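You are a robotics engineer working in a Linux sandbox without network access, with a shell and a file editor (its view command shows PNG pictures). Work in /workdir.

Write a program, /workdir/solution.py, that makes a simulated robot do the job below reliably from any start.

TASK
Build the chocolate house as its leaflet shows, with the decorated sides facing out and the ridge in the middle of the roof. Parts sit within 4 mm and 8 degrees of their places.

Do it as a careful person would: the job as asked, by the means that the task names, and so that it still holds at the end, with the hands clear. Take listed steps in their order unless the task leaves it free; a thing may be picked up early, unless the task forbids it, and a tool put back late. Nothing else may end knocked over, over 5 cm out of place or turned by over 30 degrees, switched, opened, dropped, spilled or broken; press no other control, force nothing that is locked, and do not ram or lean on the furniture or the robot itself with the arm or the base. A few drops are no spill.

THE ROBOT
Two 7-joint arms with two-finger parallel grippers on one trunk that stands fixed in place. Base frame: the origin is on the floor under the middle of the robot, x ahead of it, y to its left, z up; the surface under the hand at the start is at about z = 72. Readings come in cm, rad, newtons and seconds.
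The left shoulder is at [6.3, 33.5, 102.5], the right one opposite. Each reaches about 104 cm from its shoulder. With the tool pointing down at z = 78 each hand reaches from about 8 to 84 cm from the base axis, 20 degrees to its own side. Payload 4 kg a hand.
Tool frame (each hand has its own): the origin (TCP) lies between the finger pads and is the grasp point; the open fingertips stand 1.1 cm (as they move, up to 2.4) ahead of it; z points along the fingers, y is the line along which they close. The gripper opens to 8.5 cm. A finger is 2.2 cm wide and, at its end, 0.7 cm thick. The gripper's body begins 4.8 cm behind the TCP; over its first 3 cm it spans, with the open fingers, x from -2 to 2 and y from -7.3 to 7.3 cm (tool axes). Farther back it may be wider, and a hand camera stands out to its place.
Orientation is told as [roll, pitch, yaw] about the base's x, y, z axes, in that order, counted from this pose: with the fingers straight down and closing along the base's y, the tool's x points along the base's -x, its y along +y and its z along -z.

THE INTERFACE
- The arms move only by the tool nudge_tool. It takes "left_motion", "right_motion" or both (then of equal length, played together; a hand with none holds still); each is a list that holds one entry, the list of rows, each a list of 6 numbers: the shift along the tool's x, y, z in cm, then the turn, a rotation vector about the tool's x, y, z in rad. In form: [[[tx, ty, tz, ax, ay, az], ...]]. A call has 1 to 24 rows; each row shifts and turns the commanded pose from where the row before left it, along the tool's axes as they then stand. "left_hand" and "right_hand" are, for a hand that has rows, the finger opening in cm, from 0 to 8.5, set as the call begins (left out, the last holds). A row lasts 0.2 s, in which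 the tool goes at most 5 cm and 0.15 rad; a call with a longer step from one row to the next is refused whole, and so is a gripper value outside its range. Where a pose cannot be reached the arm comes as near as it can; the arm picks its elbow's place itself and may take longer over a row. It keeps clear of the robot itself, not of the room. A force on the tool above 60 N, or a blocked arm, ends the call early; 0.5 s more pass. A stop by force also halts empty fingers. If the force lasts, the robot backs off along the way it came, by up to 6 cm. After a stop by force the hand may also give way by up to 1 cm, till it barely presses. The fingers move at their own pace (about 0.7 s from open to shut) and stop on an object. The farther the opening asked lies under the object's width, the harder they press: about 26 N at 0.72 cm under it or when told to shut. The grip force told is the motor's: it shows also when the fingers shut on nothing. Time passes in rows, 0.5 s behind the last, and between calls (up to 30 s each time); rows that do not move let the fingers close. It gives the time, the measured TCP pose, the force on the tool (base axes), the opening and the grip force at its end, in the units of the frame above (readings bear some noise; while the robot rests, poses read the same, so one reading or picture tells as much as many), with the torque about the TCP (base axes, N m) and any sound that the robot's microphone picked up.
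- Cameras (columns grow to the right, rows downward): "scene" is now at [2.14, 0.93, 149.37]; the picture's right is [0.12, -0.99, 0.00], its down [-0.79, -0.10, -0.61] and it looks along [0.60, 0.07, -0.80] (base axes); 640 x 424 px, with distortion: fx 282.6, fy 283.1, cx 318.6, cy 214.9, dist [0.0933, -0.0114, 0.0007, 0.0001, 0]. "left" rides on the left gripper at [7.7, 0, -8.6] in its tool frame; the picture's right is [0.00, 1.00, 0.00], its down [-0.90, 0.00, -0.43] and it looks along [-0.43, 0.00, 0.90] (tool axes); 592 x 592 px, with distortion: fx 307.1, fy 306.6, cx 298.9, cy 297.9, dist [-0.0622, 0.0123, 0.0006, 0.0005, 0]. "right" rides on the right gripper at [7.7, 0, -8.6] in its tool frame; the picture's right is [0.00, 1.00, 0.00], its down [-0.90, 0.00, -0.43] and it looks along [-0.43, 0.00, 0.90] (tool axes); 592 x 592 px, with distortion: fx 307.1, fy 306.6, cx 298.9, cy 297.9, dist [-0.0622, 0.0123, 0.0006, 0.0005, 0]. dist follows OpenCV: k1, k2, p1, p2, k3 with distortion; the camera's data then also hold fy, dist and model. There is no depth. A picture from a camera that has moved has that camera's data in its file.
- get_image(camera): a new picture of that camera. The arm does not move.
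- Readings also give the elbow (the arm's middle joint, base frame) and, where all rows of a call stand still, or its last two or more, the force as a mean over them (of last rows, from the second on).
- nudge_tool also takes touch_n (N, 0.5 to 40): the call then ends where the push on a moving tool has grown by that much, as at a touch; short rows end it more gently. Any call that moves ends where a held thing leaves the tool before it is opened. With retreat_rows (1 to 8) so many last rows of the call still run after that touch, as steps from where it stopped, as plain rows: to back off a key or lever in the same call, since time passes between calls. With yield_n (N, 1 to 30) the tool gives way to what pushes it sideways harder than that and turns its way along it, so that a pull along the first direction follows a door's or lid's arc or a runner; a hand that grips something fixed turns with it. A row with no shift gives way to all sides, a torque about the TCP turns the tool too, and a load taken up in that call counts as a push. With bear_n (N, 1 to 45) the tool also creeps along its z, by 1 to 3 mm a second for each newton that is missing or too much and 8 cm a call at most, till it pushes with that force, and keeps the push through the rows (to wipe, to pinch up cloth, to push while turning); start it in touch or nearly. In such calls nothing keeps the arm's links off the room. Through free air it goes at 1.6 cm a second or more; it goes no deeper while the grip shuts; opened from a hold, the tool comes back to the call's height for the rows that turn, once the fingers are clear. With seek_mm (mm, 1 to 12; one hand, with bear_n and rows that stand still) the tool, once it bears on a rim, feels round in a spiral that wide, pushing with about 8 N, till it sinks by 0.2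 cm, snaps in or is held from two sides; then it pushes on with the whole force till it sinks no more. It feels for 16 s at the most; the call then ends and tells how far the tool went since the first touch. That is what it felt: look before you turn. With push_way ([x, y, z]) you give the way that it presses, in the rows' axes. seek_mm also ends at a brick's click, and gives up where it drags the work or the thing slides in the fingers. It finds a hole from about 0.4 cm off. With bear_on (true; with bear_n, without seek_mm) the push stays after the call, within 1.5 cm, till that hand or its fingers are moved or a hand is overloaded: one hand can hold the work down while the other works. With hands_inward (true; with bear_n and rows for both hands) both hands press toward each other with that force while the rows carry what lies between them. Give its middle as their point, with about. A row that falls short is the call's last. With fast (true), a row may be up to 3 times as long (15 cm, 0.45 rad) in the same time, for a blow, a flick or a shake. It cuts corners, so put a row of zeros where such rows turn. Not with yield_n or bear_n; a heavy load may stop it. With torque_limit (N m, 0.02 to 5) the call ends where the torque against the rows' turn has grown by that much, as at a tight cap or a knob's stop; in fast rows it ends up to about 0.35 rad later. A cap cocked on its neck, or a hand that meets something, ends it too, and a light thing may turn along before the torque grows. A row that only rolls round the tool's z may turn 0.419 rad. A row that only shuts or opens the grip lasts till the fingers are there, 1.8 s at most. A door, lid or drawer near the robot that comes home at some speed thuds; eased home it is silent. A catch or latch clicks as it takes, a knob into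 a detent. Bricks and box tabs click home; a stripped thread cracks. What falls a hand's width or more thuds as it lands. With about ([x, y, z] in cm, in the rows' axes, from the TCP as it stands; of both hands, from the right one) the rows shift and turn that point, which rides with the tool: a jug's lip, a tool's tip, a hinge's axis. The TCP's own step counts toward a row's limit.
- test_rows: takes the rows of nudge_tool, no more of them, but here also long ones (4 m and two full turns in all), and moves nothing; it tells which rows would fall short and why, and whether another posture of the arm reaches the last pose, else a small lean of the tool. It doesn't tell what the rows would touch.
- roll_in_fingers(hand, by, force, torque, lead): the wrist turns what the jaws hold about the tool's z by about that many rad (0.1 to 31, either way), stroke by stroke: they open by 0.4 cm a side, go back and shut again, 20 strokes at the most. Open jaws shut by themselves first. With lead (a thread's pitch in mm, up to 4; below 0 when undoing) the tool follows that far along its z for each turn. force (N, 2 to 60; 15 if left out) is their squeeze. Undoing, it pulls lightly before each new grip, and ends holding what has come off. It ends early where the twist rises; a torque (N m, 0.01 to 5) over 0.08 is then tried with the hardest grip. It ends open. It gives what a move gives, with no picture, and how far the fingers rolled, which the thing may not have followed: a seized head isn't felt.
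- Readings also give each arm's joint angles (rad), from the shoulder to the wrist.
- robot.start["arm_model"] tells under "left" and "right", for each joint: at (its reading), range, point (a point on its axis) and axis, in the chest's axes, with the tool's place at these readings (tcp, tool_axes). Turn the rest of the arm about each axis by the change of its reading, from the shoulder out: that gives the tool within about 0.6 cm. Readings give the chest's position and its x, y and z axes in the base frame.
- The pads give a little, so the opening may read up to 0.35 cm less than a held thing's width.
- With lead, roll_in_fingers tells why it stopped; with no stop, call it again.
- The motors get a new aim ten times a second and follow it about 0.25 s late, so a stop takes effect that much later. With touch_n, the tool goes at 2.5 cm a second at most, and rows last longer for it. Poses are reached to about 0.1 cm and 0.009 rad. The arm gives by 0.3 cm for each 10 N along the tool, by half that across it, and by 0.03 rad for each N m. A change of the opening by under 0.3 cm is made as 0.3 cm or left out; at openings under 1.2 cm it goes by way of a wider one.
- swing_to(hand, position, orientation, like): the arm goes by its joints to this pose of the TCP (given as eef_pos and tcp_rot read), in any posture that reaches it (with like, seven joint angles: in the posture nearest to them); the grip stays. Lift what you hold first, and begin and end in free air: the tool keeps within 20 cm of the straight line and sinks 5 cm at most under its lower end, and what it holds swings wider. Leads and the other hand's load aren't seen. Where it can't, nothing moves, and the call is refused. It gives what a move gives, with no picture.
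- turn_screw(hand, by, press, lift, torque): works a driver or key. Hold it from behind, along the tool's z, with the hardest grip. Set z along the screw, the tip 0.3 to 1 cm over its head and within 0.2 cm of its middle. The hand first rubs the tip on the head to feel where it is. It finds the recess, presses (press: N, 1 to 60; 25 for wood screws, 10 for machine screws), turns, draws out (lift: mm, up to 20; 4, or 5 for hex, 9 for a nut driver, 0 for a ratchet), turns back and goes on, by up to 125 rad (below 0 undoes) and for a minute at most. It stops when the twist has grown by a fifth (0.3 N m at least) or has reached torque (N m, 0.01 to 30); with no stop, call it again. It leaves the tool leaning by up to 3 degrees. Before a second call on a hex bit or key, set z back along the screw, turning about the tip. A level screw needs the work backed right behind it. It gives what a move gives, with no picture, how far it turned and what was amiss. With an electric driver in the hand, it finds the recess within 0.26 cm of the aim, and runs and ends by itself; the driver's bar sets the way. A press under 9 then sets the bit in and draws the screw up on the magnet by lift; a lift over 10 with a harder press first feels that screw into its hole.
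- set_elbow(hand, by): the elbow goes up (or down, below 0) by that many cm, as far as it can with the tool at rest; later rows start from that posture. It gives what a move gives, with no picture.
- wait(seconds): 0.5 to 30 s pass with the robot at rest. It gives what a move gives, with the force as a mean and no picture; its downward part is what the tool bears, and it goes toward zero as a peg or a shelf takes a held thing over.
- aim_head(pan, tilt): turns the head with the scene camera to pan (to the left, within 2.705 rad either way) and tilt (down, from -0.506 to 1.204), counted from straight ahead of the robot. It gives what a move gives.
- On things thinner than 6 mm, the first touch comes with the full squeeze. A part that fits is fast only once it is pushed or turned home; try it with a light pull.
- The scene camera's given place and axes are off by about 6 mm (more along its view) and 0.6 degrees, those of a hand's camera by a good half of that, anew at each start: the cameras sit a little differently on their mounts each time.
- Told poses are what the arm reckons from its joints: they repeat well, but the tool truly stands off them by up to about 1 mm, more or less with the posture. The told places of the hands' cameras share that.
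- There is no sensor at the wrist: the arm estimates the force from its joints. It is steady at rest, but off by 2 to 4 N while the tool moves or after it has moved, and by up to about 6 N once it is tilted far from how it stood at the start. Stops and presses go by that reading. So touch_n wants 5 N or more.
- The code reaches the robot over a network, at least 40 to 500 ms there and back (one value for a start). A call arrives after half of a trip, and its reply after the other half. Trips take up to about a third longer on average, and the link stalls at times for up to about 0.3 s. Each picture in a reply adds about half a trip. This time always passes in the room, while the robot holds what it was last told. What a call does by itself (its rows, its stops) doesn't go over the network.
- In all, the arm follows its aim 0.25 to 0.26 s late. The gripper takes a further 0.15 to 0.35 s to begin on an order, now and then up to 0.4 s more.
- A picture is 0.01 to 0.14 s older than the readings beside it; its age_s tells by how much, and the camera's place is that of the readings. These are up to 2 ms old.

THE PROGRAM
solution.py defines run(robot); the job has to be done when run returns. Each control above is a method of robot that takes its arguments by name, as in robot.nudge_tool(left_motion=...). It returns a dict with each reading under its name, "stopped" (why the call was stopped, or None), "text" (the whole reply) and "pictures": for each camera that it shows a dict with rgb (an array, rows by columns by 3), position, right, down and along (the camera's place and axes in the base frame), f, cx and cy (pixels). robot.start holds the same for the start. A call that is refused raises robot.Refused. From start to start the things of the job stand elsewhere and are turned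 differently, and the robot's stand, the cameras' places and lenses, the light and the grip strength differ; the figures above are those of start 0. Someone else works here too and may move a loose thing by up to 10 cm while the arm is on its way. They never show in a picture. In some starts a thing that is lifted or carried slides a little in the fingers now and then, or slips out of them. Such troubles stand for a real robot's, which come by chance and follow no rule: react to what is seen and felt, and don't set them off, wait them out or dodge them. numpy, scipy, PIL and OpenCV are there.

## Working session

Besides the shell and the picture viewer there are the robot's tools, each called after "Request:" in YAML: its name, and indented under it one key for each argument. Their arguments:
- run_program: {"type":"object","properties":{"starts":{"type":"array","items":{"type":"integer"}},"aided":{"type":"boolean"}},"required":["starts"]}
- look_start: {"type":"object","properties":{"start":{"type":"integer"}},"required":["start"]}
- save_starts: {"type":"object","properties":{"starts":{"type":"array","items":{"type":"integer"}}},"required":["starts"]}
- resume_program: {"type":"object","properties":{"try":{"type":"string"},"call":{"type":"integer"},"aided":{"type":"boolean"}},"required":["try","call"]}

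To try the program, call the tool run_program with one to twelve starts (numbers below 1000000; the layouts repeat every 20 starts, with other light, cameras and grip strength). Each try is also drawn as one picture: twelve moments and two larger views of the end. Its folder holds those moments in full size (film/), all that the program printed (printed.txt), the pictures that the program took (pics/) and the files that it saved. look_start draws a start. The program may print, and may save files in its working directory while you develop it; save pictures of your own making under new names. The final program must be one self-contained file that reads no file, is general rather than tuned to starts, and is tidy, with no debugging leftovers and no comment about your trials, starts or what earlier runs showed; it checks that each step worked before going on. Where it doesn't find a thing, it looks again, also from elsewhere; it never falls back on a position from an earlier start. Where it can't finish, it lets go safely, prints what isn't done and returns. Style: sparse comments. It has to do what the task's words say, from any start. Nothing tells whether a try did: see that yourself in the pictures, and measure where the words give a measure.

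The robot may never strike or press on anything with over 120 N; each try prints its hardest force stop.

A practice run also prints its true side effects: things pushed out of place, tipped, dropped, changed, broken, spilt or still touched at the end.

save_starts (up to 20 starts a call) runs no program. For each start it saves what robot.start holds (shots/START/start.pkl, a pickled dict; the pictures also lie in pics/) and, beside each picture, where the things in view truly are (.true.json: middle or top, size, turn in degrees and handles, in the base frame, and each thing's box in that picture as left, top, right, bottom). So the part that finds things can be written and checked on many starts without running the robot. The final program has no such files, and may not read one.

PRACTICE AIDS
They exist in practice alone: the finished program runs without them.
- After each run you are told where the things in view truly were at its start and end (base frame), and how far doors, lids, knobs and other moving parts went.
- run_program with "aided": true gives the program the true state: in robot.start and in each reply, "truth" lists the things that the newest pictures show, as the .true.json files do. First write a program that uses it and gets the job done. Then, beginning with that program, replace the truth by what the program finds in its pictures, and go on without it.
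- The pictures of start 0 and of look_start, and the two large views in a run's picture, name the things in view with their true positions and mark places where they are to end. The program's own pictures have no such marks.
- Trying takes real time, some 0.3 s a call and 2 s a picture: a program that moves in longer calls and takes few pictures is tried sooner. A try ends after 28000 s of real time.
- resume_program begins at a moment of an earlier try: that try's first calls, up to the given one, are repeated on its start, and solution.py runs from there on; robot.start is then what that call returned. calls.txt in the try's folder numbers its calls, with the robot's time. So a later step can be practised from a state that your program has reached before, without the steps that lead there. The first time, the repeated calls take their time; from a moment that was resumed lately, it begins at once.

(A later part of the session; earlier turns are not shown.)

Request:
run_program:
  starts: [36,37,38,39,40,41,42,43,44,45]
  aided: true

```text
start 36: the program ran to its end; ended at 924 s after 377 calls; force stops 0; side effects: none; picture: runs/014_start36/film.png
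truly, at the start (base frame, cm): chocolate house base middle [54.0, -13.7, 72.8], turned 89.0 degrees; chocolate gable middle [65.0, -37.4, 78.0], turned -88.0 degrees; chocolate gable middle [58.0, -37.6, 78.0], turned -88.0 degrees; chocolate wall middle [51.0, -37.9, 75.6], turned -88.0 degrees; chocolate wall middle [44.0, -38.1, 75.6], turned -88.0 degrees; chocolate door middle [46.7, 8.6, 75.3], turned -95.0 degrees; chocolate tree middle [39.6, 8.9, 76.4], turned -95.0 degrees; chocolate tree middle [36.6, 16.9, 76.4], turned -95.0 degrees; chocolate fence middle [47.4, 16.6, 74.7], turned -95.0 degrees; chocolate fence middle [42.2, 17.1, 74.7], turned -95.0 degrees; chocolate roof slab middle [59.7, 12.3, 76.2], turned -95.0 degrees; chocolate roof slab middle [53.3, 12.9, 76.2], turned -95.0 degrees; chocolate ridge middle [38.4, -4.9, 74.2], turned 5.0 degrees; wall holder middle [54.5, -37.7, 72.8], turned -88.0 degrees; roof holder middle [48.5, 13.3, 72.8], turned -95.0 degrees; chocolate house leaflet middle [81.6, 11.9, 85.3], turned -96.0 degrees
truly, at the end (base frame, cm): chocolate house base middle [53.9, -13.7, 72.8], turned 89.0 degrees; chocolate gable middle [47.2, -13.7, 78.0], turned -91.0 degrees; chocolate gable middle [56.6, -13.7, 78.0], turned 89.0 degrees; chocolate wall middle [51.9, -9.5, 75.6], turned 179.0 degrees; chocolate wall middle [51.8, -17.9, 75.6], turned -1.0 degrees; chocolate door middle [57.7, -13.7, 75.3], turned 89.0 degrees; chocolate tree middle [56.3, -22.0, 76.4], turned -91.0 degrees; chocolate tree middle [56.6, -5.6, 76.4], turned -1.0 degrees; chocolate fence middle [60.7, -19.0, 74.7], turned 89.0 degrees; chocolate fence middle [60.8, -8.6, 74.7], turned 89.0 degrees; chocolate roof slab middle [51.9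, -11.1, 80.7], turned 179.0 degrees; chocolate roof slab middle [51.8, -16.3, 80.7], turned -1.0 degrees; chocolate ridge middle [51.8, -13.7, 84.8], turned 89.0 degrees; wide stock bag middle [47.0, 46.0, 76.0], turned 86.0 degrees; tub lid middle [42.0, 70.5, 77.4], turned 127.0 degrees; green tea sachet middle [45.5, 61.9, 72.3], turned 111.0 degrees
DEV built 12 calls 377 pics 140 sim 924s real 1198s cpu 223s

start 37: the program ran to its end; ended at 900 s after 365 calls; force stops 0; side effects: none; picture: runs/014_start37/film.png
truly, at the start (base frame, cm): chocolate house base middle [50.7, -2.7, 72.8], turned -99.0 degrees; chocolate gable middle [63.1, -29.3, 78.0], turned -98.0 degrees; chocolate gable middle [56.2, -28.3, 78.0], turned -98.0 degrees; chocolate wall middle [49.2, -27.3, 75.6], turned -98.0 degrees; chocolate wall middle [42.3, -26.3, 75.6], turned -98.0 degrees; chocolate door middle [42.5, 20.5, 75.3], turned -109.0 degrees; chocolate tree middle [35.7, 22.4, 76.4], turned -109.0 degrees; chocolate tree middle [34.7, 30.9, 76.4], turned -109.0 degrees; chocolate fence middle [45.1, 28.1, 74.7], turned -109.0 degrees; chocolate fence middle [40.2, 29.8, 74.7], turned -109.0 degrees; chocolate roof slab middle [56.0, 20.9, 76.2], turned -109.0 degrees; chocolate roof slab middle [49.9, 23.0, 76.2], turned -109.0 degrees; chocolate ridge middle [34.1, 0.5, 74.2], turned 3.0 degrees; roof holder middle [45.4, 24.6, 72.8], turned -109.0 degrees; chocolate house leaflet middle [76.4, 22.0, 85.3], turned -81.0 degrees; wall holder middle [52.7, -27.8, 72.8], turned -98.0 degrees
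truly, at the end (base frame, cm): chocolate house base middle [50.7, -2.7, 72.8], turned -99.0 degrees; chocolate gable middle [48.0, -2.3, 78.0], turned -99.0 degrees; chocolate wall middle [52.0, -7.2, 75.6], turned -9.0 degrees; chocolate door middle [46.9, -2.1, 75.3], turned -99.0 degrees; chocolate tree middle [46.8, -10.4, 76.4], turned 171.0 degrees; chocolate tree middle [49.5, 5.8, 76.4], turned -9.0 degrees; chocolate fence middle [44.8, 3.5, 74.7], turned -99.0 degrees; chocolate fence middle [43.1, -6.7, 74.7], turned 81.0 degrees; chocolate roof slab middle [53.2, -0.5, 80.7], turned 171.0 degrees; chocolate roof slab middle [52.3, -5.6, 80.7], turned -9.0 degrees; chocolate ridge middle [52.7, -3.0, 84.8], turned 81.0 degrees; wide stock bag middle [42.0, 56.0, 76.0], turned 86.0 degrees; roof holder middle [45.4, 24.6, 72.8], turned -109.0 degrees; green tea sachet middle [40.5, 71.9, 72.3], turned 111.0 degrees; wall holder middle [52.7, -27.8, 72.8], turned -98.0 degrees; tub lid middle [37.0, 80.5, 77.4], turned 127.0 degrees
[204] slid roof slab [ 0.29 -0.   -0.1 ] [ 0.1 -1.9 -0. ]
DEV built 12 calls 365 pics 136 sim 900s real 1140s cpu 195s

start 38: the program ran to its end; ended at 756 s after 370 calls; force stops 0; side effects: none; picture: runs/014_start38/film.png
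truly, at the start (base frame, cm): chocolate house base middle [48.8, 0.1, 72.8], turned -77.0 degrees; chocolate gable middle [59.6, -29.3, 78.0], turned -95.0 degrees; chocolate gable middle [52.6, -28.7, 78.0], turned -95.0 degrees; chocolate wall middle [45.6, -28.1, 75.6], turned -95.0 degrees; chocolate wall middle [38.7, -27.5, 75.6], turned -95.0 degrees; chocolate door middle [43.0, 20.1, 75.3], turned -95.0 degrees; chocolate tree middle [35.8, 20.4, 76.4], turned -95.0 degrees; chocolate tree middle [32.9, 28.4, 76.4], turned -95.0 degrees; chocolate fence middle [43.7, 28.1, 74.7], turned -95.0 degrees; chocolate fence middle [38.5, 28.5, 74.7], turned -95.0 degrees; chocolate roof slab middle [56.0, 23.7, 76.2], turned -95.0 degrees; chocolate roof slab middle [49.5, 24.3, 76.2], turned -95.0 degrees; chocolate ridge middle [32.0, -4.8, 74.2], turned -1.0 degrees; roof holder middle [44.8, 24.7, 72.8], turned -95.0 degrees; chocolate house leaflet middle [77.8, 21.5, 85.3], turned -82.0 degrees; wall holder middle [49.1, -28.4, 72.8], turned -95.0 degrees
truly, at the end (base frame, cm): chocolate house base middle [48.8, 0.1, 72.8], turned -77.0 degrees; chocolate gable middle [55.3, 1.6, 78.0], turned 103.0 degrees; chocolate gable middle [46.2, -0.5, 78.0], turned -77.0 degrees; chocolate wall middle [51.7, -3.5, 75.6], turned 13.0 degrees; chocolate door middle [45.1, -0.7, 75.3], turned -77.0 degrees; chocolate tree middle [48.2, -8.4, 76.4], turned -167.0 degrees; chocolate tree middle [44.4, 7.6, 76.4], turned 13.0 degrees; chocolate fence middle [43.3, -6.5, 74.7], turned 103.0 degrees; chocolate fence middle [41.0, 3.6, 74.7], turned 103.0 degrees; chocolate roof slab middle [50.2, 3.1, 80.7], turned -167.0 degrees; chocolate roof slab middle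 [51.3, -1.9, 80.7], turned 13.0 degrees; chocolate ridge middle [50.8, 0.6, 84.8], turned -77.0 degrees; wide stock bag middle [42.0, 56.0, 76.0], turned 86.0 degrees; wall holder middle [49.2, -28.4, 72.8], turned -95.0 degrees; roof holder middle [44.8, 24.7, 72.8], turned -95.0 degrees; green tea sachet middle [40.5, 71.9, 72.3], turned 111.0 degrees
DEV built 12 calls 370 pics 136 sim 756s real 1025s cpu 187s

start 39: the program ran to its end; ended at 1195 s after 449 calls; force stops 0; side effects: none; picture: runs/014_start39/film.png
truly, at the start (base frame, cm): chocolate house base middle [48.2, -8.2, 72.8], turned -99.0 degrees; chocolate gable middle [64.1, -30.3, 78.0], turned -79.0 degrees; chocolate gable middle [57.2, -31.6, 78.0], turned -79.0 degrees; chocolate wall middle [50.3, -32.9, 75.6], turned -79.0 degrees; chocolate wall middle [43.5, -34.2, 75.6], turned -79.0 degrees; chocolate door middle [44.6, 16.2, 75.3], turned -95.0 degrees; chocolate tree middle [37.5, 16.4, 76.4], turned -95.0 degrees; chocolate tree middle [34.4, 24.3, 76.4], turned -95.0 degrees; chocolate fence middle [45.2, 24.1, 74.7], turned -95.0 degrees; chocolate fence middle [40.1, 24.6, 74.7], turned -95.0 degrees; chocolate roof slab middle [57.6, 19.9, 76.2], turned -95.0 degrees; chocolate roof slab middle [51.1, 20.4, 76.2], turned -95.0 degrees; chocolate ridge middle [32.2, -12.0, 74.2], turned -13.0 degrees; wall holder middle [53.8, -32.3, 72.8], turned -79.0 degrees; roof holder middle [46.4, 20.8, 72.8], turned -95.0 degrees; chocolate house leaflet middle [78.6, 13.4, 85.3], turned -81.0 degrees
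truly, at the end (base frame, cm): chocolate house base middle [48.3, -8.2, 72.8], turned -99.0 degrees; chocolate gable middle [45.6, -7.7, 78.0], turned -99.0 degrees; chocolate gable middle [54.9, -9.2, 78.0], turned 81.0 degrees; chocolate wall middle [49.6, -12.6, 75.6], turned -8.0 degrees; chocolate wall middle [50.9, -4.3, 75.6], turned 171.0 degrees; chocolate door middle [44.5, -7.6, 75.3], turned -99.0 degrees; chocolate tree middle [47.0, 0.4, 76.4], turned 81.0 degrees; chocolate tree middle [44.4, -15.9, 76.4], turned -10.0 degrees; chocolate fence middle [42.2, -1.9, 74.7], turned 81.0 degrees; chocolate fence middle [40.6, -12.2, 74.7], turned 81.0 degrees; chocolate roof slab middle [50.7, -5.9, 80.7], turned 171.0 degrees; chocolate roof slab middle [49.9, -11.0, 80.7], turned -9.0 degrees; chocolate ridge middle [50.4, -8.5, 84.8], turned 81.0 degrees; wide stock bag middle [42.0, 51.0, 76.0], turned 86.0 degrees; green tea sachet middle [40.5, 66.9, 72.3], turned 111.0 degrees; tub lid middle [37.0, 75.5, 77.4], turned 127.0 degrees
[162] slid door [ 0.19 -0.02 -0.06] [-0.  -4.3  0. ]
[204] slid roof slab [ 0.3  -0.08  0.46] [ 0.  -1.6 -0. ]
[260] travel: the tree slipped out of the fingers
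[332] slid tree [ 0.07 -0.11  0.55] [-0.   0.2  0. ]
[356] slid fence [-0.15 -0.01  0.4 ] [-0.   0.1 -0. ]
[380] travel: the left arm met something
[381] travel: the fence slipped out of the fingers
[411] slid fence [-0.01 -0.09  0.12] [-0.  -4.8  0. ]
DEV built 12 calls 449 pics 156 sim 1195s real 1516s cpu 312s

start 40: the program ran to its end; ended at 931 s after 381 calls; force stops 0; side effects: none; picture: runs/014_start40/film.png
truly, at the start (base frame, cm): chocolate house base middle [65.6, 6.3, 72.8], turned -97.0 degrees; chocolate gable middle [73.9, -19.4, 78.0], turned -97.0 degrees; chocolate gable middle [66.9, -18.6, 78.0], turned -97.0 degrees; chocolate wall middle [60.0, -17.8, 75.6], turned -97.0 degrees; chocolate wall middle [53.0, -17.0, 75.6], turned -97.0 degrees; chocolate door middle [61.0, 29.2, 75.3], turned -67.0 degrees; chocolate tree middle [54.6, 26.0, 76.4], turned -67.0 degrees; chocolate tree middle [48.2, 31.6, 76.4], turned -67.0 degrees; chocolate fence middle [57.9, 36.5, 74.7], turned -67.0 degrees; chocolate fence middle [53.1, 34.5, 74.7], turned -67.0 degrees; chocolate roof slab middle [70.7, 38.5, 76.2], turned -67.0 degrees; chocolate roof slab middle [64.8, 36.0, 76.2], turned -67.0 degrees; chocolate ridge middle [47.8, 6.3, 74.2], turned 14.0 degrees; roof holder middle [60.4, 34.1, 72.8], turned -67.0 degrees; wide stock bag middle [57.0, 66.0, 76.0], turned 86.0 degrees; wall holder middle [63.4, -18.2, 72.8], turned -97.0 degrees
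truly, at the end (base frame, cm): chocolate house base middle [65.6, 6.2, 72.8], turned -97.0 degrees; chocolate gable middle [63.0, 6.6, 78.0], turned -98.0 degrees; chocolate gable middle [72.3, 5.3, 78.0], turned 82.0 degrees; chocolate wall middle [68.1, 10.1, 75.6], turned 173.0 degrees; chocolate door middle [61.8, 6.7, 75.3], turned -98.0 degrees; chocolate tree middle [62.0, -1.6, 76.4], turned -8.0 degrees; chocolate tree middle [64.1, 14.7, 76.4], turned -7.0 degrees; chocolate fence middle [59.4, 12.3, 74.7], turned -97.0 degrees; chocolate fence middle [58.1, 2.0, 74.7], turned -98.0 degrees; chocolate roof slab middle [68.0, 8.5, 80.7], turned 172.0 degrees; chocolate roof slab middle [67.3, 3.4, 80.7], turned -8.0 degrees; chocolate ridge middle [67.7, 6.0, 84.8], turned 82.0 degrees; wide stock bag middle [57.0, 66.0, 76.0], turned 86.0 degrees; roof holder middle [60.4, 34.1, 72.8], turned -67.0 degrees
[366] slid fence [-0.09 -0.02  0.08] [ 0.   3.7 -0. ]
DEV built 12 calls 381 pics 142 sim 931s real 1155s cpu 201s

start 41: the program ran to its end; ended at 759 s after 366 calls; force stops 0; side effects: none; picture: runs/014_start41/film.png
truly, at the start (base frame, cm): chocolate house base middle [49.7, 3.3, 72.8], turned -96.0 degrees; chocolate gable middle [59.3, -20.2, 78.0], turned -90.0 degrees; chocolate gable middle [52.3, -20.2, 78.0], turned -90.0 degrees; chocolate wall middle [45.3, -20.1, 75.6], turned -90.0 degrees; chocolate wall middle [38.3, -20.1, 75.6], turned -90.0 degrees; chocolate door middle [42.1, 24.8, 75.3], turned -104.0 degrees; chocolate tree middle [35.1, 26.2, 76.4], turned -104.0 degrees; chocolate tree middle [33.5, 34.6, 76.4], turned -104.0 degrees; chocolate fence middle [44.1, 32.5, 74.7], turned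 -104.0 degrees; chocolate fence middle [39.1, 33.8, 74.7], turned -104.0 degrees; chocolate roof slab middle [55.6, 26.3, 76.2], turned -104.0 degrees; chocolate roof slab middle [49.3, 27.9, 76.2], turned -104.0 degrees; chocolate ridge middle [32.5, 4.2, 74.2], turned 4.0 degrees; wall holder middle [48.8, -20.2, 72.8], turned -90.0 degrees; roof holder middle [44.7, 29.1, 72.8], turned -104.0 degrees; wide stock bag middle [42.0, 61.0, 76.0], turned 86.0 degrees
truly, at the end (base frame, cm): chocolate house base middle [49.7, 3.3, 72.8], turned -96.0 degrees; chocolate gable middle [56.4, 2.6, 78.0], turned 85.0 degrees; chocolate gable middle [47.0, 3.5, 78.0], turned -95.0 degrees; chocolate wall middle [51.3, -1.1, 75.6], turned -6.0 degrees; chocolate door middle [45.9, 3.6, 75.3], turned -96.0 degrees; chocolate tree middle [46.3, -4.6, 76.4], turned 174.0 degrees; chocolate tree middle [47.9, 11.7, 76.4], turned -6.0 degrees; chocolate fence middle [42.3, -1.2, 74.7], turned 84.0 degrees; chocolate fence middle [43.4, 9.1, 74.7], turned 84.0 degrees; chocolate roof slab middle [52.0, 5.6, 80.7], turned 175.0 degrees; chocolate roof slab middle [51.6, 0.5, 80.7], turned -5.0 degrees; chocolate ridge middle [51.9, 3.1, 84.8], turned 85.0 degrees; wide stock bag middle [42.0, 61.0, 76.0], turned 86.0 degrees; roof holder middle [44.7, 29.1, 72.8], turned -105.0 degrees; green tea sachet middle [40.5, 76.9, 72.3], turned 111.0 degrees; wall holder middle [48.8, -20.2, 72.8], turned -90.0 degrees
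[289] slid tree [ 0.06 -0.04  0.4 ] [-0.   0.3  0. ]
DEV built 12 calls 366 pics 140 sim 759s real 1057s cpu 194s

start 42: the program ran to its end; ended at 832 s after 394 calls; force stops 0; side effects: none; picture: runs/014_start42/film.png
truly, at the start (base frame, cm): chocolate house base middle [49.0, 3.6, 72.8], turned 108.0 degrees; chocolate gable middle [58.7, -22.2, 78.0], turned -92.0 degrees; chocolate gable middle [51.7, -22.0, 78.0], turned -92.0 degrees; chocolate wall middle [44.7, -21.8, 75.6], turned -92.0 degrees; chocolate wall middle [37.7, -21.6, 75.6], turned -92.0 degrees; chocolate door middle [43.6, 24.1, 75.3], turned -92.0 degrees; chocolate tree middle [36.5, 23.9, 76.4], turned -92.0 degrees; chocolate tree middle [33.1, 31.8, 76.4], turned -92.0 degrees; chocolate fence middle [43.9, 32.1, 74.7], turned -92.0 degrees; chocolate fence middle [38.7, 32.3, 74.7], turned -92.0 degrees; chocolate roof slab middle [56.4, 28.5, 76.2], turned -92.0 degrees; chocolate roof slab middle [49.9, 28.7, 76.2], turned -92.0 degrees; chocolate ridge middle [30.8, -14.6, 74.2], turned 176.0 degrees; roof holder middle [45.2, 28.9, 72.8], turned -92.0 degrees; wall holder middle [48.2, -21.9, 72.8], turned -92.0 degrees; chocolate house leaflet middle [74.4, 30.3, 85.3], turned -92.0 degrees
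truly, at the end (base frame, cm): chocolate house base middle [49.0, 3.7, 72.8], turned 108.0 degrees; chocolate gable middle [51.6, 4.5, 78.0], turned 108.0 degrees; chocolate gable middle [42.7, 1.6, 78.0], turned -72.0 degrees; chocolate wall middle [48.5, -0.9, 75.6], turned 18.0 degrees; chocolate tree middle [54.1, -3.3, 76.4], turned -161.0 degrees; chocolate tree middle [48.9, 12.3, 76.4], turned 21.0 degrees; chocolate fence middle [57.2, 0.9, 74.7], turned -72.0 degrees; chocolate fence middle [53.9, 10.8, 74.7], turned -71.0 degrees; chocolate roof slab middle [46.4, 5.5, 80.7], turned -162.0 degrees; chocolate roof slab middle [48.0, 0.6, 80.7], turned 18.0 degrees; chocolate ridge middle [47.3, 3.1, 84.8], turned 108.0 degrees; wide stock bag middle [42.0, 61.0, 76.0], turned 86.0 degrees; roof holder middle [45.2, 28.9, 72.8], turned -92.0 degrees; wall holder middle [48.2, -21.9, 72.8], turned -92.0 degrees; green tea sachet middle [40.6, 76.9, 72.3], turned 111.0 degrees
[220] slid roof slab [ 0.16 -0.01  0.55] [-0.1 -0.7 -0. ]
[276] slid tree [-0.1  -0.01  1.12] [0.  5.2 0. ]
[308] slid tree [ 0.07 -0.01  0.44] [-0.   0.3 -0. ]
DEV built 12 calls 394 pics 146 sim 832s real 1149s cpu 224s

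start 43: the program ran to its end; ended at 820 s after 382 calls; force stops 0; side effects: none; picture: runs/014_start43/film.png
truly, at the start (base frame, cm): chocolate house base middle [48.9, -4.9, 72.8], turned -90.0 degrees; chocolate gable middle [62.0, -36.4, 78.0], turned -102.0 degrees; chocolate gable middle [55.1, -35.0, 78.0], turned -102.0 degrees; chocolate wall middle [48.3, -33.5, 75.6], turned -102.0 degrees; chocolate wall middle [41.4, -32.1, 75.6], turned -102.0 degrees; chocolate door middle [41.8, 12.9, 75.3], turned -99.0 degrees; chocolate tree middle [34.7, 13.6, 76.4], turned -99.0 degrees; chocolate tree middle [32.2, 21.7, 76.4], turned -99.0 degrees; chocolate fence middle [43.0, 20.8, 74.7], turned -99.0 degrees; chocolate fence middle [37.8, 21.6, 74.7], turned -99.0 degrees; chocolate roof slab middle [55.0, 15.8, 76.2], turned -99.0 degrees; chocolate roof slab middle [48.6, 16.7, 76.2], turned -99.0 degrees; chocolate ridge middle [32.8, -7.6, 74.2], turned -151.0 degrees; roof holder middle [43.9, 17.4, 72.8], turned -99.0 degrees; chocolate house leaflet middle [72.3, 19.1, 85.3], turned -87.0 degrees; wall holder middle [51.7, -34.3, 72.8], turned -102.0 degrees
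truly, at the end (base frame, cm): chocolate house base middle [48.9, -4.9, 72.8], turned -90.0 degrees; chocolate gable middle [46.2, -5.0, 78.0], turned -90.0 degrees; chocolate wall middle [50.9, -9.1, 75.6], turned 0.0 degrees; chocolate wall middle [50.9, -0.7, 75.6], turned -180.0 degrees; chocolate door middle [45.0, -4.9, 75.3], turned -90.0 degrees; chocolate tree middle [46.3, -13.2, 76.4], turned -180.0 degrees; chocolate tree middle [46.2, 3.2, 76.4], turned 0.0 degrees; chocolate fence middle [42.0, -10.2, 74.7], turned 90.0 degrees; chocolate fence middle [41.9, 0.2, 74.7], turned 90.0 degrees; chocolate roof slab middle [50.9, -2.4, 80.7], turned -180.0 degrees; chocolate roof slab middle [50.9, -7.5, 80.7], turned 0.0 degrees; chocolate ridge middle [50.8, -4.9, 84.8], turned -90.0 degrees; wide stock bag middle [42.0, 51.0, 76.0], turned 86.0 degrees; wall holder middle [51.7, -34.3, 72.8], turned -102.0 degrees; green tea sachet middle [40.6, 66.9, 72.3], turned 111.0 degrees; tub lid middle [37.1, 75.5, 77.4], turned 127.0 degrees
[165] slid door [ 0.28 -0.05 -0.16] [-0.  -7.6  0. ]
[168] slid door [-0.14  0.03  0.12] [ 0.   6.7 -0. ]
DEV built 12 calls 382 pics 140 sim 820s real 1071s cpu 192s

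start 44: the program ran to its end; ended at 887 s after 393 calls; force stops 0; side effects: none; picture: runs/014_start44/film.png
truly, at the start (base frame, cm): chocolate house base middle [61.6, 3.1, 72.8], turned 4.0 degrees; chocolate gable middle [77.3, -16.8, 78.0], turned -90.0 degrees; chocolate gable middle [70.3, -16.7, 78.0], turned -90.0 degrees; chocolate wall middle [63.3, -16.7, 75.6], turned -90.0 degrees; chocolate wall middle [56.3, -16.6, 75.6], turned -90.0 degrees; chocolate door middle [51.9, 19.7, 75.3], turned -92.0 degrees; chocolate tree middle [44.7, 19.5, 76.4], turned -92.0 degrees; chocolate tree middle [41.3, 27.3, 76.4], turned -92.0 degrees; chocolate fence middle [52.1, 27.7, 74.7], turned -92.0 degrees; chocolate fence middle [46.9, 27.8, 74.7], turned -92.0 degrees; chocolate roof slab middle [64.6, 24.1, 76.2], turned -92.0 degrees; chocolate roof slab middle [58.1, 24.3, 76.2], turned -92.0 degrees; chocolate ridge middle [42.5, 8.5, 74.2], turned -36.0 degrees; wall holder middle [66.8, -16.7, 72.8], turned -90.0 degrees; roof holder middle [53.4, 24.5, 72.8], turned -92.0 degrees; wide stock bag middle [52.0, 61.0, 76.0], turned 86.0 degrees
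truly, at the end (base frame, cm): chocolate house base middle [61.6, 3.1, 72.8], turned 4.0 degrees; chocolate gable middle [61.1, 9.8, 78.0], turned -176.0 degrees; chocolate gable middle [61.7, 0.3, 78.0], turned 4.0 degrees; chocolate wall middle [57.2, 4.8, 75.6], turned -86.0 degrees; chocolate tree middle [69.9, 1.0, 76.4], turned -87.0 degrees; chocolate tree middle [53.6, -0.1, 76.4], turned 93.0 degrees; chocolate fence middle [67.2, -3.5, 74.7], turned 4.0 degrees; chocolate fence middle [56.9, -4.2, 74.7], turned -176.0 degrees; chocolate roof slab middle [58.8, 4.9, 80.7], turned -86.0 degrees; chocolate roof slab middle [64.0, 5.1, 80.7], turned 94.0 degrees; chocolate ridge middle [61.4, 5.0, 84.8], turned 4.0 degrees; wide stock bag middle [52.0, 61.0, 76.0], turned 86.0 degrees; roof holder middle [53.4, 24.5, 72.8], turned -92.0 degrees
DEV built 12 calls 393 pics 146 sim 887s real 1194s cpu 226s

start 45: the program ran to its end; ended at 707 s after 347 calls; force stops 0; side effects: none; picture: runs/014_start45/film.png
truly, at the start (base frame, cm): chocolate house base middle [58.9, 0.8, 72.8], turned -87.0 degrees; chocolate gable middle [66.2, -20.6, 78.0], turned -83.0 degrees; chocolate gable middle [59.2, -21.4, 78.0], turned -83.0 degrees; chocolate wall middle [52.3, -22.3, 75.6], turned -83.0 degrees; chocolate wall middle [45.3, -23.1, 75.6], turned -83.0 degrees; chocolate door middle [56.3, 23.1, 75.3], turned -70.0 degrees; chocolate tree middle [49.8, 20.3, 76.4], turned -70.0 degrees; chocolate tree middle [43.7, 26.3, 76.4], turned -70.0 degrees; chocolate fence middle [53.6, 30.6, 74.7], turned -70.0 degrees; chocolate fence middle [48.7, 28.9, 74.7], turned -70.0 degrees; chocolate roof slab middle [66.6, 32.0,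 76.2], turned -70.0 degrees; chocolate roof slab middle [60.5, 29.7, 76.2], turned -70.0 degrees; chocolate ridge middle [43.7, 5.5, 74.2], turned 15.0 degrees; wall holder middle [55.8, -21.9, 72.8], turned -83.0 degrees; roof holder middle [56.0, 28.1, 72.8], turned -70.0 degrees; chocolate house leaflet middle [83.8, 25.9, 85.3], turned -88.0 degrees
truly, at the end (base frame, cm): chocolate house base middle [58.9, 0.9, 72.8], turned -87.0 degrees; chocolate gable middle [65.6, 1.3, 78.0], turned 93.0 degrees; chocolate gable middle [56.2, 0.7, 78.0], turned -87.0 degrees; chocolate wall middle [60.6, 5.2, 75.6], turned -176.0 degrees; chocolate door middle [55.1, 0.7, 75.3], turned -87.0 degrees; chocolate tree middle [56.8, -7.4, 76.4], turned 3.0 degrees; chocolate tree middle [55.8, 9.0, 76.4], turned 3.0 degrees; chocolate fence middle [51.7, 5.7, 74.7], turned -87.0 degrees; chocolate fence middle [52.3, -4.7, 74.7], turned 93.0 degrees; chocolate roof slab middle [61.0, -1.6, 80.7], turned 3.0 degrees; chocolate roof slab middle [60.8, 3.6, 80.7], turned -177.0 degrees; chocolate ridge middle [60.8, 1.0, 84.8], turned 93.0 degrees; wide stock bag middle [52.0, 61.0, 76.0], turned 86.0 degrees; roof holder middle [56.0, 28.1, 72.8], turned -70.0 degrees
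[325] slid fence [-0.16  0.04  1.02] [ 0.  -0.2  0. ]
DEV built 12 calls 347 pics 134 sim 707s real 998s cpu 187s
```

```bash
cd /workdir && ls && cat mk.sh && wc -l src/*.py && ls -d */014* 2>/dev/null | head -20
```

```text
__pycache__
all.txt
b1.py
b2.py
b3.py
b4.pkl
b4.py
ba0.py
bad.txt
cam.py
drops.pkl
drops.py
dv.py
e1.py
ed.py
ev.py
ex2.py
ex_head.py
fake.py
fk.sh
g1.py
g10.py
g11.py
g12.py
g13.py
g14.py
g15.py
g16.py
g17.py
g2.py
g20.py
g21.py
g22.py
g23.py
g24.py
g3.py
g4.py
g5.py
g6.py
g7.py
g8.py
g9.py
geo.py
lg.sh
mk.sh
mountR0.npy
pics
runs
s1.py
shots
solution.py
src
src_v1
src_v2
src_v3
start0
t1.py
t17.py
t18.py
t19.py
t2.py
t3.py
t4.py
t5.py
t6.py
t7.py
v
#!/bin/bash
cd /workdir
if [ "$1" = final ]; then cat src/[a-g]*.py > solution.py; else cat src/[a-g]*.py src/z_dev.py > solution.py; fi
python3 -m py_compile solution.py && wc -l solution.py
  376 src/a_geom.py
  360 src/b_vision.py
  134 src/c_arm.py
  332 src/d_plan.py
  586 src/e_build.py
  129 src/z_dev.py
 1917 total
runs/014_start36
runs/014_start37
runs/014_start38
runs/014_start39
runs/014_start40
runs/014_start41
runs/014_start42
runs/014_start43
runs/014_start44
runs/014_start45
```

```bash
cd /workdir && cat ev.py && cat lg.sh && cat t4.py && cat src/z_dev.py
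```

```text
# true offsets of the built parts in the base's frame, from the last truth seen for each (aided runs)
from dv import *
import sys
for name in sys.argv[1:]:
    r=Run(name);idx=sorted(r.truth);out=[]
    B=[t for i in idx for t in r.truth[i] if t['name'].endswith('base')][-1];B=spot(*B['centre'][:2],B['yaw'],73.6)
    for n,T in PLACES:
        c=apply(B@T,SHAPES[n].centre)
        hit=[t for i in idx[-30:] for t in r.truth[i] if t['name'].endswith(n) and norm(t['centre']-c)<1.5]
        if not hit: out.append(n[:2]+' -');continue
        d=(hit[-1]['centre']-c)@B[:3,:3];out.append('%s %s t%.0f'%(n[:2],' '.join('%.2f'%x for x in d).replace('0.','.'),hit[-1]['tilt']))
    print(name,' | '.join(out))
#!/bin/bash
# lg.sh RUN from to : log lines between two call numbers, without fits and joint angles
awk -v a=$2 -v b=$3 '{n=substr($1,2)+0} n>=a&&n<=b' runs/$1/log.txt | grep -v -E " fit#|REFIT.*[^d] \[" | sed -E 's/ q \[[^]]*\]//; s/ +/ /g' | cut -c1-${4:-170}
from dv import *
import sys
for name in sys.argv[1:]:
    r=Run(name);out=[];base=None
    for i,tr in r.truth.items():
        for x in tr:
            if x['name'].endswith('base'): base=x
        for x in tr:
            if x['name'].endswith('ridge') and abs(x['centre'][2]-84.8)<1.2:
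                L=apply(inv(spot(*base['centre'][:2],base['yaw'])),x['centre']);s='%.2f/%.1f'%(L[1]-2,L[2])
                if not out or out[-1][1]!=s: out.append((i,s))
    print(name,' '.join('%d:%s'%o for o in out))

# ---- DEV
import pickle as _pk, time as _tm, traceback as _tb, io as _io
np.set_printoptions(precision=2, suppress=True, linewidth=200)
_D = dict(npic=0, nfit=0, ncall=0, t=0, truth=None, b=None)
_log = open("log.txt", "w")
def LOG(*a):
    print("[%d %.0fs]" % (_D["ncall"], _D["t"]), *a, file=_log, flush=True)
_CL = ("Shape", "Thing", "Picture", "Arm", "Builder", "Grip", "Seat", "Plan")
def _plain(o, memo):
    if id(o) in memo: return memo[id(o)]
    if isinstance(o, Shape):
        for n, s in SHAPES.items():
            if s is o: return ("@shape", n)
        if hasattr(o, "key"): return ("@gripper", o.key)
    if isinstance(o, _Robot): return None
    if type(o).__name__ in _CL:
        r = memo[id(o)] = {"@": type(o).__name__}
        for k, v in o.__dict__.items():
            r[k] = ("@rgb", o.idx) if k == "rgb" else None if k.startswith("_") else _plain(v, memo)
        return r
    if isinstance(o, dict): return {"@dict": [(_plain(k, memo), _plain(v, memo)) for k, v in o.items()]}
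    if isinstance(o, set): return {"@set": [_plain(v, memo) for v in o]}
    if isinstance(o, (list, tuple)): return [_plain(v, memo) for v in o]
    return None if callable(o) else o
_snaps = open("snaps.pkl", "wb")
def SNAP(tag, **k):
    _D["nfit"] += 1
    _pk.dump((_D["nfit"], tag, _plain(dict(k, call=_D["ncall"]), {})), _snaps); _snaps.flush()
    return _D["nfit"]
_g0 = gripper
def gripper(o):
    s = _g0(o); s.key = o; return s
_pi = Picture.__init__
def _pinit(self, data, *a):
    _pi(self, data, *a); self.idx = _D["npic"]
Picture.__init__ = _pinit
_rng = np.random.default_rng(); _dropped = set(); _said = []
NDROP = 0
_w = np.array([.7, .7, 1, 1, 1.5, 1.3, 1.3, 1, 1.2, 1.2, 1, 1]); DROP_AT = set(_rng.choice(12, NDROP, False, _w / _w.sum()))
def _maybe_drop(s, n, k):
    if n != "nudge_tool" or not _D.get("trav"): return None
    arm = _D["trav"]; key = arm.side + "_motion"
    if not arm.held or key not in k or len(k[key][0]) < 6 or arm.held in _dropped or "touch_n" in k: return None
    _dropped.add(arm.held)
    if len(_D['b'].built) not in DROP_AT: return None
    rows = k[key][0]; i = int(_rng.integers(1, len(rows) - 1))
    s.r.nudge_tool(**{key: [rows[:i]]}); s.r.nudge_tool(**{key: [rows[i:i + 3]], arm.side + "_hand": min(8.5, arm.width + 2.5)})
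    o = s.r.nudge_tool(**{key: [[[0] * 6] * 4], arm.side + "_hand": 0}); _D["ncall"] += 2
    o["stopped"] = "DEV DROP"; _D["forced"] = 1; print("[%d] DROP" % _D["ncall"], arm.held.name, end="; ")
    return o
class _Robot:
    def __init__(s, r): s.r = r; s.start = r.start; s.Refused = r.Refused
    def __getattr__(s, n):
        def f(**k):
            try: o = _maybe_drop(s, n, k) or getattr(s.r, n)(**k)
            except s.Refused as e:
                LOG("  REFUSED", n, e); raise
            _D["ncall"] += 1; _D["t"] = o.get("time", _D["t"])
            if n == "get_image":
                _D["npic"] += 1
                if "truth" in o: _D["truth"] = o["truth"]; SNAP("truth", idx=_D["npic"], truth=repr(o["truth"]))
            else:
                for arm in _D["b"].arms:
                    h = arm.side
                    if h + "_motion" in k or k.get("hand") == h:
                        e = ""
                        if h + "_motion" in k:
                            T = arm.pose
                            for r in k[h + "_motion"][0]: T = T @ twist(r)
                            R = Rot.from_euler("xyz", o[h + "_tcp_rot"]).as_matrix() @ DOWN
                            e = "d %s err %s %.1f" % (T[:3, 3] - arm.pose[:3, 3], o[h + "_eef_pos"] - T[:3, 3], apart(T, frame(R))[1])
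                        snd = [l for l in o.get("text", "").split("\n") if "sound" in l or "heard" in l]
                        LOG("   ", n[:5], h[0], len(k[h + "_motion"][0]) if h + "_motion" in k else "", np.array(o[h + "_eef_pos"]), e, "q", np.array(o[h + "_joint angles"]), "w", o[h + "_width"], "F", o[h + "_ft_force"], (o["stopped"] or "")[:110], *snd)
            return o
        return f
def _say(a, b):
    if _said[-1:] == [b]: print('.', end='')
    elif 'slipped' in b and _D.pop('forced', 0): pass
    else: print(a, b)
    _said.append(b)
def _wrap(cls, name, pre=None, post=None):
    f = getattr(cls, name) if cls else globals().get(name)
    def g(*a, **k):
        c = pre(*a, **k) if pre else None
        t = _tm.time()
        try: r = f(*a, **k)
        except (Trouble, Stuck) as e:
            if not getattr(e, "seen", 0): e.seen = 1; LOG("TROUBLE in", name, e); _say("[%d] %s:" % (_D["ncall"], name), str(e))
            raise
        if post: post(c, r, _tm.time() - t, *a, **k)
        return r
    setattr(cls, name, g) if cls else globals().__setitem__(name, g)
def _v(T):
    v = untwist(T); return "%s %s" % (v[:3], np.degrees(v[3:]).round(1))
def _truth(t):
    c = [x for x in _D["truth"] or [] if x["name"].endswith(t.name)]
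    if not c: return ""
    x = min(c, key=lambda x: norm(x["centre"] - t.middle))
    return "TRUE off %s yaw %s/%.0f tilt %s/%.0f" % (t.middle - x["centre"], x["yaw"], np.degrees(np.arctan2(t.pose[1, 0], t.pose[0, 0])), x["tilt"], np.degrees(np.arccos(min(1, t.pose[2, 2]))))
def _fit_pre(pictures, things, scene, free, search=None, reaches=(5, 3, 2, 2)):
    return SNAP("fit", pictures=pictures, things=things, scene=scene, free=free, search=search, reaches=reaches), {n: n.local for n in free}
def _fit_post(c, r, dt, pictures, things, scene, free, *a, **k):
    LOG(" fit#%d" % c[0], [p.idx for p in pictures], "%.2f" % share(r), " ".join("%s %d/%d" % (t.name[-5:], *r[t]) for t in things if r[t][1])[:80], "|", "; ".join(n.name[-6:] + " " + _v(inv(c[1][n]) @ n.local) for n in free))
_wrap(None, "fit", _fit_pre, _fit_post)
_wrap(Builder, "__init__", lambda s, r: _D.update(b=s))
_wrap(Builder, "take", lambda s, p, *a: LOG("TAKE#%d" % SNAP("take", b=s, plan=p), p.part.name, p.arm.side, "cost %.1f" % p.cost, "lean", p.lean, "meet" * bool(p.meeting), "at", p.part.pose[:3, 3], "grip", p.grip.pose[:3, 3], p.grip.pose[:3, 2], p.grip.pose[:3, 1], "q", p.pick_q, "->", p.put_q))
_wrap(Builder, "put", lambda s, p, *a: LOG("PUT#%d" % SNAP("put", b=s, plan=p), p.part.name, p.seat.board.name, p.seat.local[:3, 3], "q", p.put_q, "FACE %.2f" % abs(unit(apply(p.arm.other.pose, p.arm.other.camera[:3, 3]) - p.seat.hover[:3, 3]) @ (p.seat.hover @ inv(p.arm.load[1]))[:3, 1])), lambda c, r, dt, s, p: LOG("DONE", p.part.name, _truth(p.part)))
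_wrap(Builder, "post_watcher", None, lambda c, r, dt, s, p: LOG("POSTED", p.watched))
_wrap(Builder, "calibrate", None, lambda c, r, dt, s, arm: LOG("MOUNT", arm.side, _v(arm.mount.local)))
_wrap(Builder, "travel", lambda s, arm, goal, q, *a: _D.update(trav=arm) or LOG("  travel#%d" % SNAP("travel", b=s, arm=arm, goal=goal, q=q, a=a), arm.side, goal[:3, 3], "q", q), lambda *a, **k: _D.update(trav=None))
_wrap(Builder, "watch", None, lambda c, r, dt, s, arm, *a: LOG("  watch %.1fs" % dt, r, (arm.pose @ arm.camera)[:3, 3]))
_wrap(Builder, "locate", lambda s, t, p, reach: SNAP("locate", b=s, thing=t, pictures=p, reach=reach), lambda c, r, dt, s, t, p, reach: LOG("LOCATE#%d %.1fs" % (c, dt), t.name, "%.2f" % r, t.middle, t.pose[:3, 1], _truth(t)))
_wrap(Builder, "find", None, lambda c, r, dt, s, t: LOG("FOUND", t.name, t.middle, t.pose[:3, 1], t.pose[:3, 2], _truth(t)))
def _hold_post(c, r, dt, s, arm, p):
    LOG(" HOLD#%d" % c[0], "SLID" * r, _v(inv(c[1]) @ arm.held.parent.local), _truth(arm.held))
    if r: print("[%d] slid" % _D["ncall"], arm.held.name, _v(inv(c[1]) @ arm.held.parent.local))
_wrap(Builder, "check_hold", lambda s, arm, p: (SNAP("hold", b=s, arm=arm, pictures=p), arm.held.parent.local), _hold_post)
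_wrap(None, "refit", lambda p, part, node, *a: node.local, lambda c, r, dt, p, part, node, *a: LOG(" REFIT %.2f" % r, part.name, "seated" * (node is part), _v(inv(c) @ node.local), _truth(part)))
_wrap(Builder, "check_seated", lambda s, parts, p: LOG("SEATED#%d" % SNAP("seated", b=s, parts=parts, pictures=p)))
_wrap(Builder, "choose", lambda s, p: SNAP("choose", b=s, places=p), lambda c, r, dt, s, p: LOG("CHOOSE#%d %.1fs" % (c, dt)))
_wrap(Builder, "advance"); _wrap(Builder, "review", lambda s: LOG("REVIEW")); _wrap(Builder, "build")
_run = run
def run(robot):
    t0 = _tm.time(); c0 = _tm.process_time()
    try: _run(_Robot(robot))
    except Exception:
        LOG(_tb.format_exc()); print(_tb.format_exc()[-600:])
    print("DEV built %d calls %d pics %d sim %.0fs real %.0fs cpu %.0fs" % (len(_D["b"].built), _D["ncall"], _D["npic"], _D["t"], _tm.time() - t0, _tm.process_time() - c0))
```

```bash
cd /workdir && export OMP_NUM_THREADS=1; R=$(cd runs; ls -d 014_*); python3 ev.py $R; python3 t4.py $R; ./lg.sh 014_start39 372 384
```

```text
014_start36 wa -.05 .07 -.05 t0 | wa -.02 .03 -.05 t0 | ga -.12 -.02 .00 t0 | ga .05 .02 .00 t0 | do .07 .07 -.02 t0 | ro .02 .05 -.02 t45 | ro -.09 .05 -.02 t45 | ri -.04 .10 .05 t0 | tr -.05 .04 -.05 t0 | tr -.06 .06 -.05 t0 | fe .02 .09 .00 t0 | fe .02 .01 .00 t0
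014_start37 wa .03 -.01 -.05 t0 | wa .06 -.03 -.05 t0 | ga .05 -.02 .00 t0 | ga .03 -.01 .00 t0 | do .00 .02 -.02 t0 | ro .07 .03 -.02 t45 | ro -.02 .13 -.02 t45 | ri -.02 .02 .05 t0 | tr .02 -.05 -.05 t0 | tr -.01 .09 -.05 t0 | fe -.06 .02 .00 t0 | fe -.00 .10 .00 t0
014_start38 wa -.05 .02 -.05 t0 | wa -.04 .01 -.05 t0 | ga .00 -.04 .00 t0 | ga -.00 .05 .00 t0 | do -.05 .08 -.02 t0 | ro -.03 -.01 -.02 t45 | ro -.06 .04 -.02 t45 | ri -.04 .06 .05 t0 | tr -.05 .10 -.05 t0 | tr -.10 -.00 -.05 t0 | fe -.01 .06 .00 t0 | fe .04 .09 .00 t0
014_start39 wa -.07 -.03 -.05 t0 | wa -.04 -.04 -.05 t0 | ga -.04 -.04 .00 t0 | ga -.07 -.03 .00 t0 | do .00 .02 -.02 t0 | ro -.03 .02 -.02 t45 | ro -.10 .01 -.02 t45 | ri -.03 .12 .05 t0 | tr .02 -.05 -.05 t0 | tr -.09 -.03 -.05 t0 | fe -.04 -.08 .00 t0 | fe -.07 -.11 .00 t0
014_start40 wa -.02 -.07 -.05 t0 | wa .04 .01 -.05 t0 | ga .08 .04 .00 t0 | ga -.08 .09 .00 t0 | do -.03 .03 -.02 t0 | ro .03 .03 -.02 t45 | ro -.03 .10 -.02 t45 | ri -.06 .11 .05 t0 | tr -.02 -.02 -.05 t0 | tr -.05 .08 -.05 t0 | fe -.12 -.03 .00 t0 | fe -.10 .00 .00 t0
014_start41 wa -.01 .05 -.05 t0 | wa -.01 -.03 -.05 t0 | ga -.00 .02 .00 t0 | ga .08 .01 .00 t0 | do .10 .05 -.02 t0 | ro .04 .18 -.02 t45 | ro .02 .05 -.02 t45 | ri -.03 .21 .05 t0 | tr .01 .04 -.05 t0 | tr .03 -.07 -.05 t0 | fe .05 .01 .00 t0 | fe .09 .03 .00 t0
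014_start42 wa -.09 .02 -.05 t0 | wa -.01 -.10 -.05 t0 | ga -.05 -.07 .00 t0 | ga -.04 -.00 .00 t0 | do -.10 .01 -.02 t0 | ro -.03 -.08 -.02 t45 | ro -.09 -.09 -.02 t45 | ri -.05 -.20 .05 t0 | tr .01 .04 -.05 t0 | tr -.03 -.09 -.05 t0 | fe .04 .05 .00 t0 | fe .00 -.03 .00 t0
014_start43 wa -.02 .00 -.05 t0 | wa .02 -.00 -.05 t0 | ga .00 -.02 .00 t0 | ga .10 .02 .00 t0 | do -.00 -.03 -.02 t0 | ro .05 -.00 -.02 t45 | ro .05 -.00 -.02 t45 | ri -.00 -.10 .05 t0 | tr .10 -.00 -.05 t0 | tr .10 -.10 -.05 t0 | fe .10 -.00 .00 t0 | fe .10 -.10 .00 t0
014_start44 wa -.07 -.08 -.05 t0 | wa -.06 .00 -.05 t0 | ga -.03 .00 .00 t0 | ga -.10 -.09 .00 t0 | do -.07 -.04 -.02 t0 | ro -.01 -.17 -.02 t45 | ro -.12 -.01 -.02 t45 | ri -.07 -.09 .05 t0 | tr -.07 -.07 -.05 t0 | tr -.00 -.03 -.05 t0 | fe -.07 -.07 .00 t0 | fe .00 -.05 .00 t0
014_start45 wa -.11 -.01 -.05 t0 | wa .01 -.08 -.05 t0 | ga -.05 -.00 .00 t0 | ga .06 .01 .00 t0 | do .00 .06 -.02 t0 | ro .06 -.03 -.02 t45 | ro -.05 .04 -.02 t45 | ri -.00 -.10 .05 t0 | tr -.02 .07 -.05 t0 | tr -.05 -.07 -.05 t0 | fe .05 .02 .00 t0 | fe .03 -.04 .00 t0
014_start36 93:-0.00/85.7 95:-0.00/84.9 97:-0.00/84.8 115:0.10/84.8
014_start37 87:0.12/85.8 89:0.04/85.0 91:0.02/84.8
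014_start38 87:0.08/85.7 89:0.06/84.9 91:0.06/84.8
014_start39 87:0.12/85.7 89:0.12/85.0 90:0.14/85.0 91:0.12/84.8
014_start40 95:0.01/85.8 97:0.11/84.9 98:0.01/84.9 99:0.11/84.8
014_start41 93:0.11/85.6 94:0.11/85.7 95:0.21/84.9 97:0.22/84.8 115:0.21/84.8
014_start42 93:-0.20/85.7 95:-0.17/84.9 97:-0.20/84.8
014_start43 93:-0.10/85.8 95:-0.10/85.0 97:-0.10/84.8
014_start44 95:-0.20/85.8 97:-0.10/85.0 99:-0.09/84.8
014_start45 87:0.00/85.8 88:0.01/85.8 89:-0.09/84.9 91:-0.10/84.8
[372 957s] nudge r 17 [ 48.55 -25.71 84.01] d [ 5.07 -8.94 -12.04] err [-0.01 -0.02 0.04] 0.2 w 8.52 F [1.7, -2.1, 0.6] 
[372 957s] watch 7.7s True [ 49.98 -28.36 95.21]
[372 957s] POSTED True
[374 960s] nudge l 2 [39.97 24.69 83.68] d [ 0.1 0. -3.99] err [-0.02 0.02 -0.06] 0.2 w 7.65 F [-1.6, -2.5, 0.9] 
[375 964s] nudge l 16 [40.07 24.66 76.28] d [ 0.14 -0.04 -7.43] err [-0.04 0.01 0.03] 0.1 w 7.65 F [0.6, -0.9, 0.4] 
[377 967s] nudge l 4 [40.09 24.66 76.33] d [0. 0. 0.] err [0.02 0. 0.05] 0.1 w 6.09 F [0.9, 0.0, 3.4] 
[378 968s] nudge l 3 [40.04 24.66 77.85] d [-0.01 0.01 1.5 ] err [-0.04 -0.01 0.02] 0.1 w 6.09 F [-1.5, -1.3, -0.8] 
[378 968s] PUT#851 fence base [ 5.2 -6.9 0. ] FACE 0.53
[378 968s] travel#852 left [ 38.49 -15.58 80.44]
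[379 971s] nudge l 5 [39. 28.03 85.87] d [-1.09 3.33 8. ] err [0.05 0.04 0.02] 0.1 w 6.09 F [-0.2, -1.2, -0.3] 
[380 976s] nudge l 24 [42.93 4.65 87. ] d [ 2.75 -29.24 1.69] err [ 1.18 5.86 -0.56] 24.6 w 1.59 F [-0.3, -0.9, -0.4] stopped in row 21 (left hand): the held thing left t
[380 976s] TROUBLE in travel the left arm met something
[380 976s] CHOOSE#853 0.0s
[380 976s] PUT#854 fence base [ 5.2 -6.9 0. ] FACE 0.53
[380 976s] travel#855 left [ 38.49 -15.58 80.44]
[381 979s] nudge l 10 [ 36.54 -12.65 85.39] d [ -6.38 -17.32 -1.56] err [-0.01 0.02 -0.05] 0.1 w 0.0 F [-2.4, -1.2, 0.2] 
[381 979s] TROUBLE in travel the fence slipped out of the fingers
[381 979s] REVIEW
[382 980s] nudge l 2 [34.55 -9.72 85.4 ] d [-1.94 2.91 0. ] err [-0.05 0.02 0.01] 0.3 w 0.0 F [-0.4, -0.2, 1.1] 
[383 986s] nudge l 24 [47.52 30.14 97.93] d [12.81 39.98 12.47] err [ 0.16 -0.12 0.06] 0.4 w 0.0 F [-2.4, 0.7, 2.3] 
[384 990s] nudge l 15 [ 37.23 47.75 104.86] d [-10.2 17.67 6.94] err [-0.09 -0.06 -0.01] 0.3 w 0.0 F [-2.4, 0.6, 0.2] 
```

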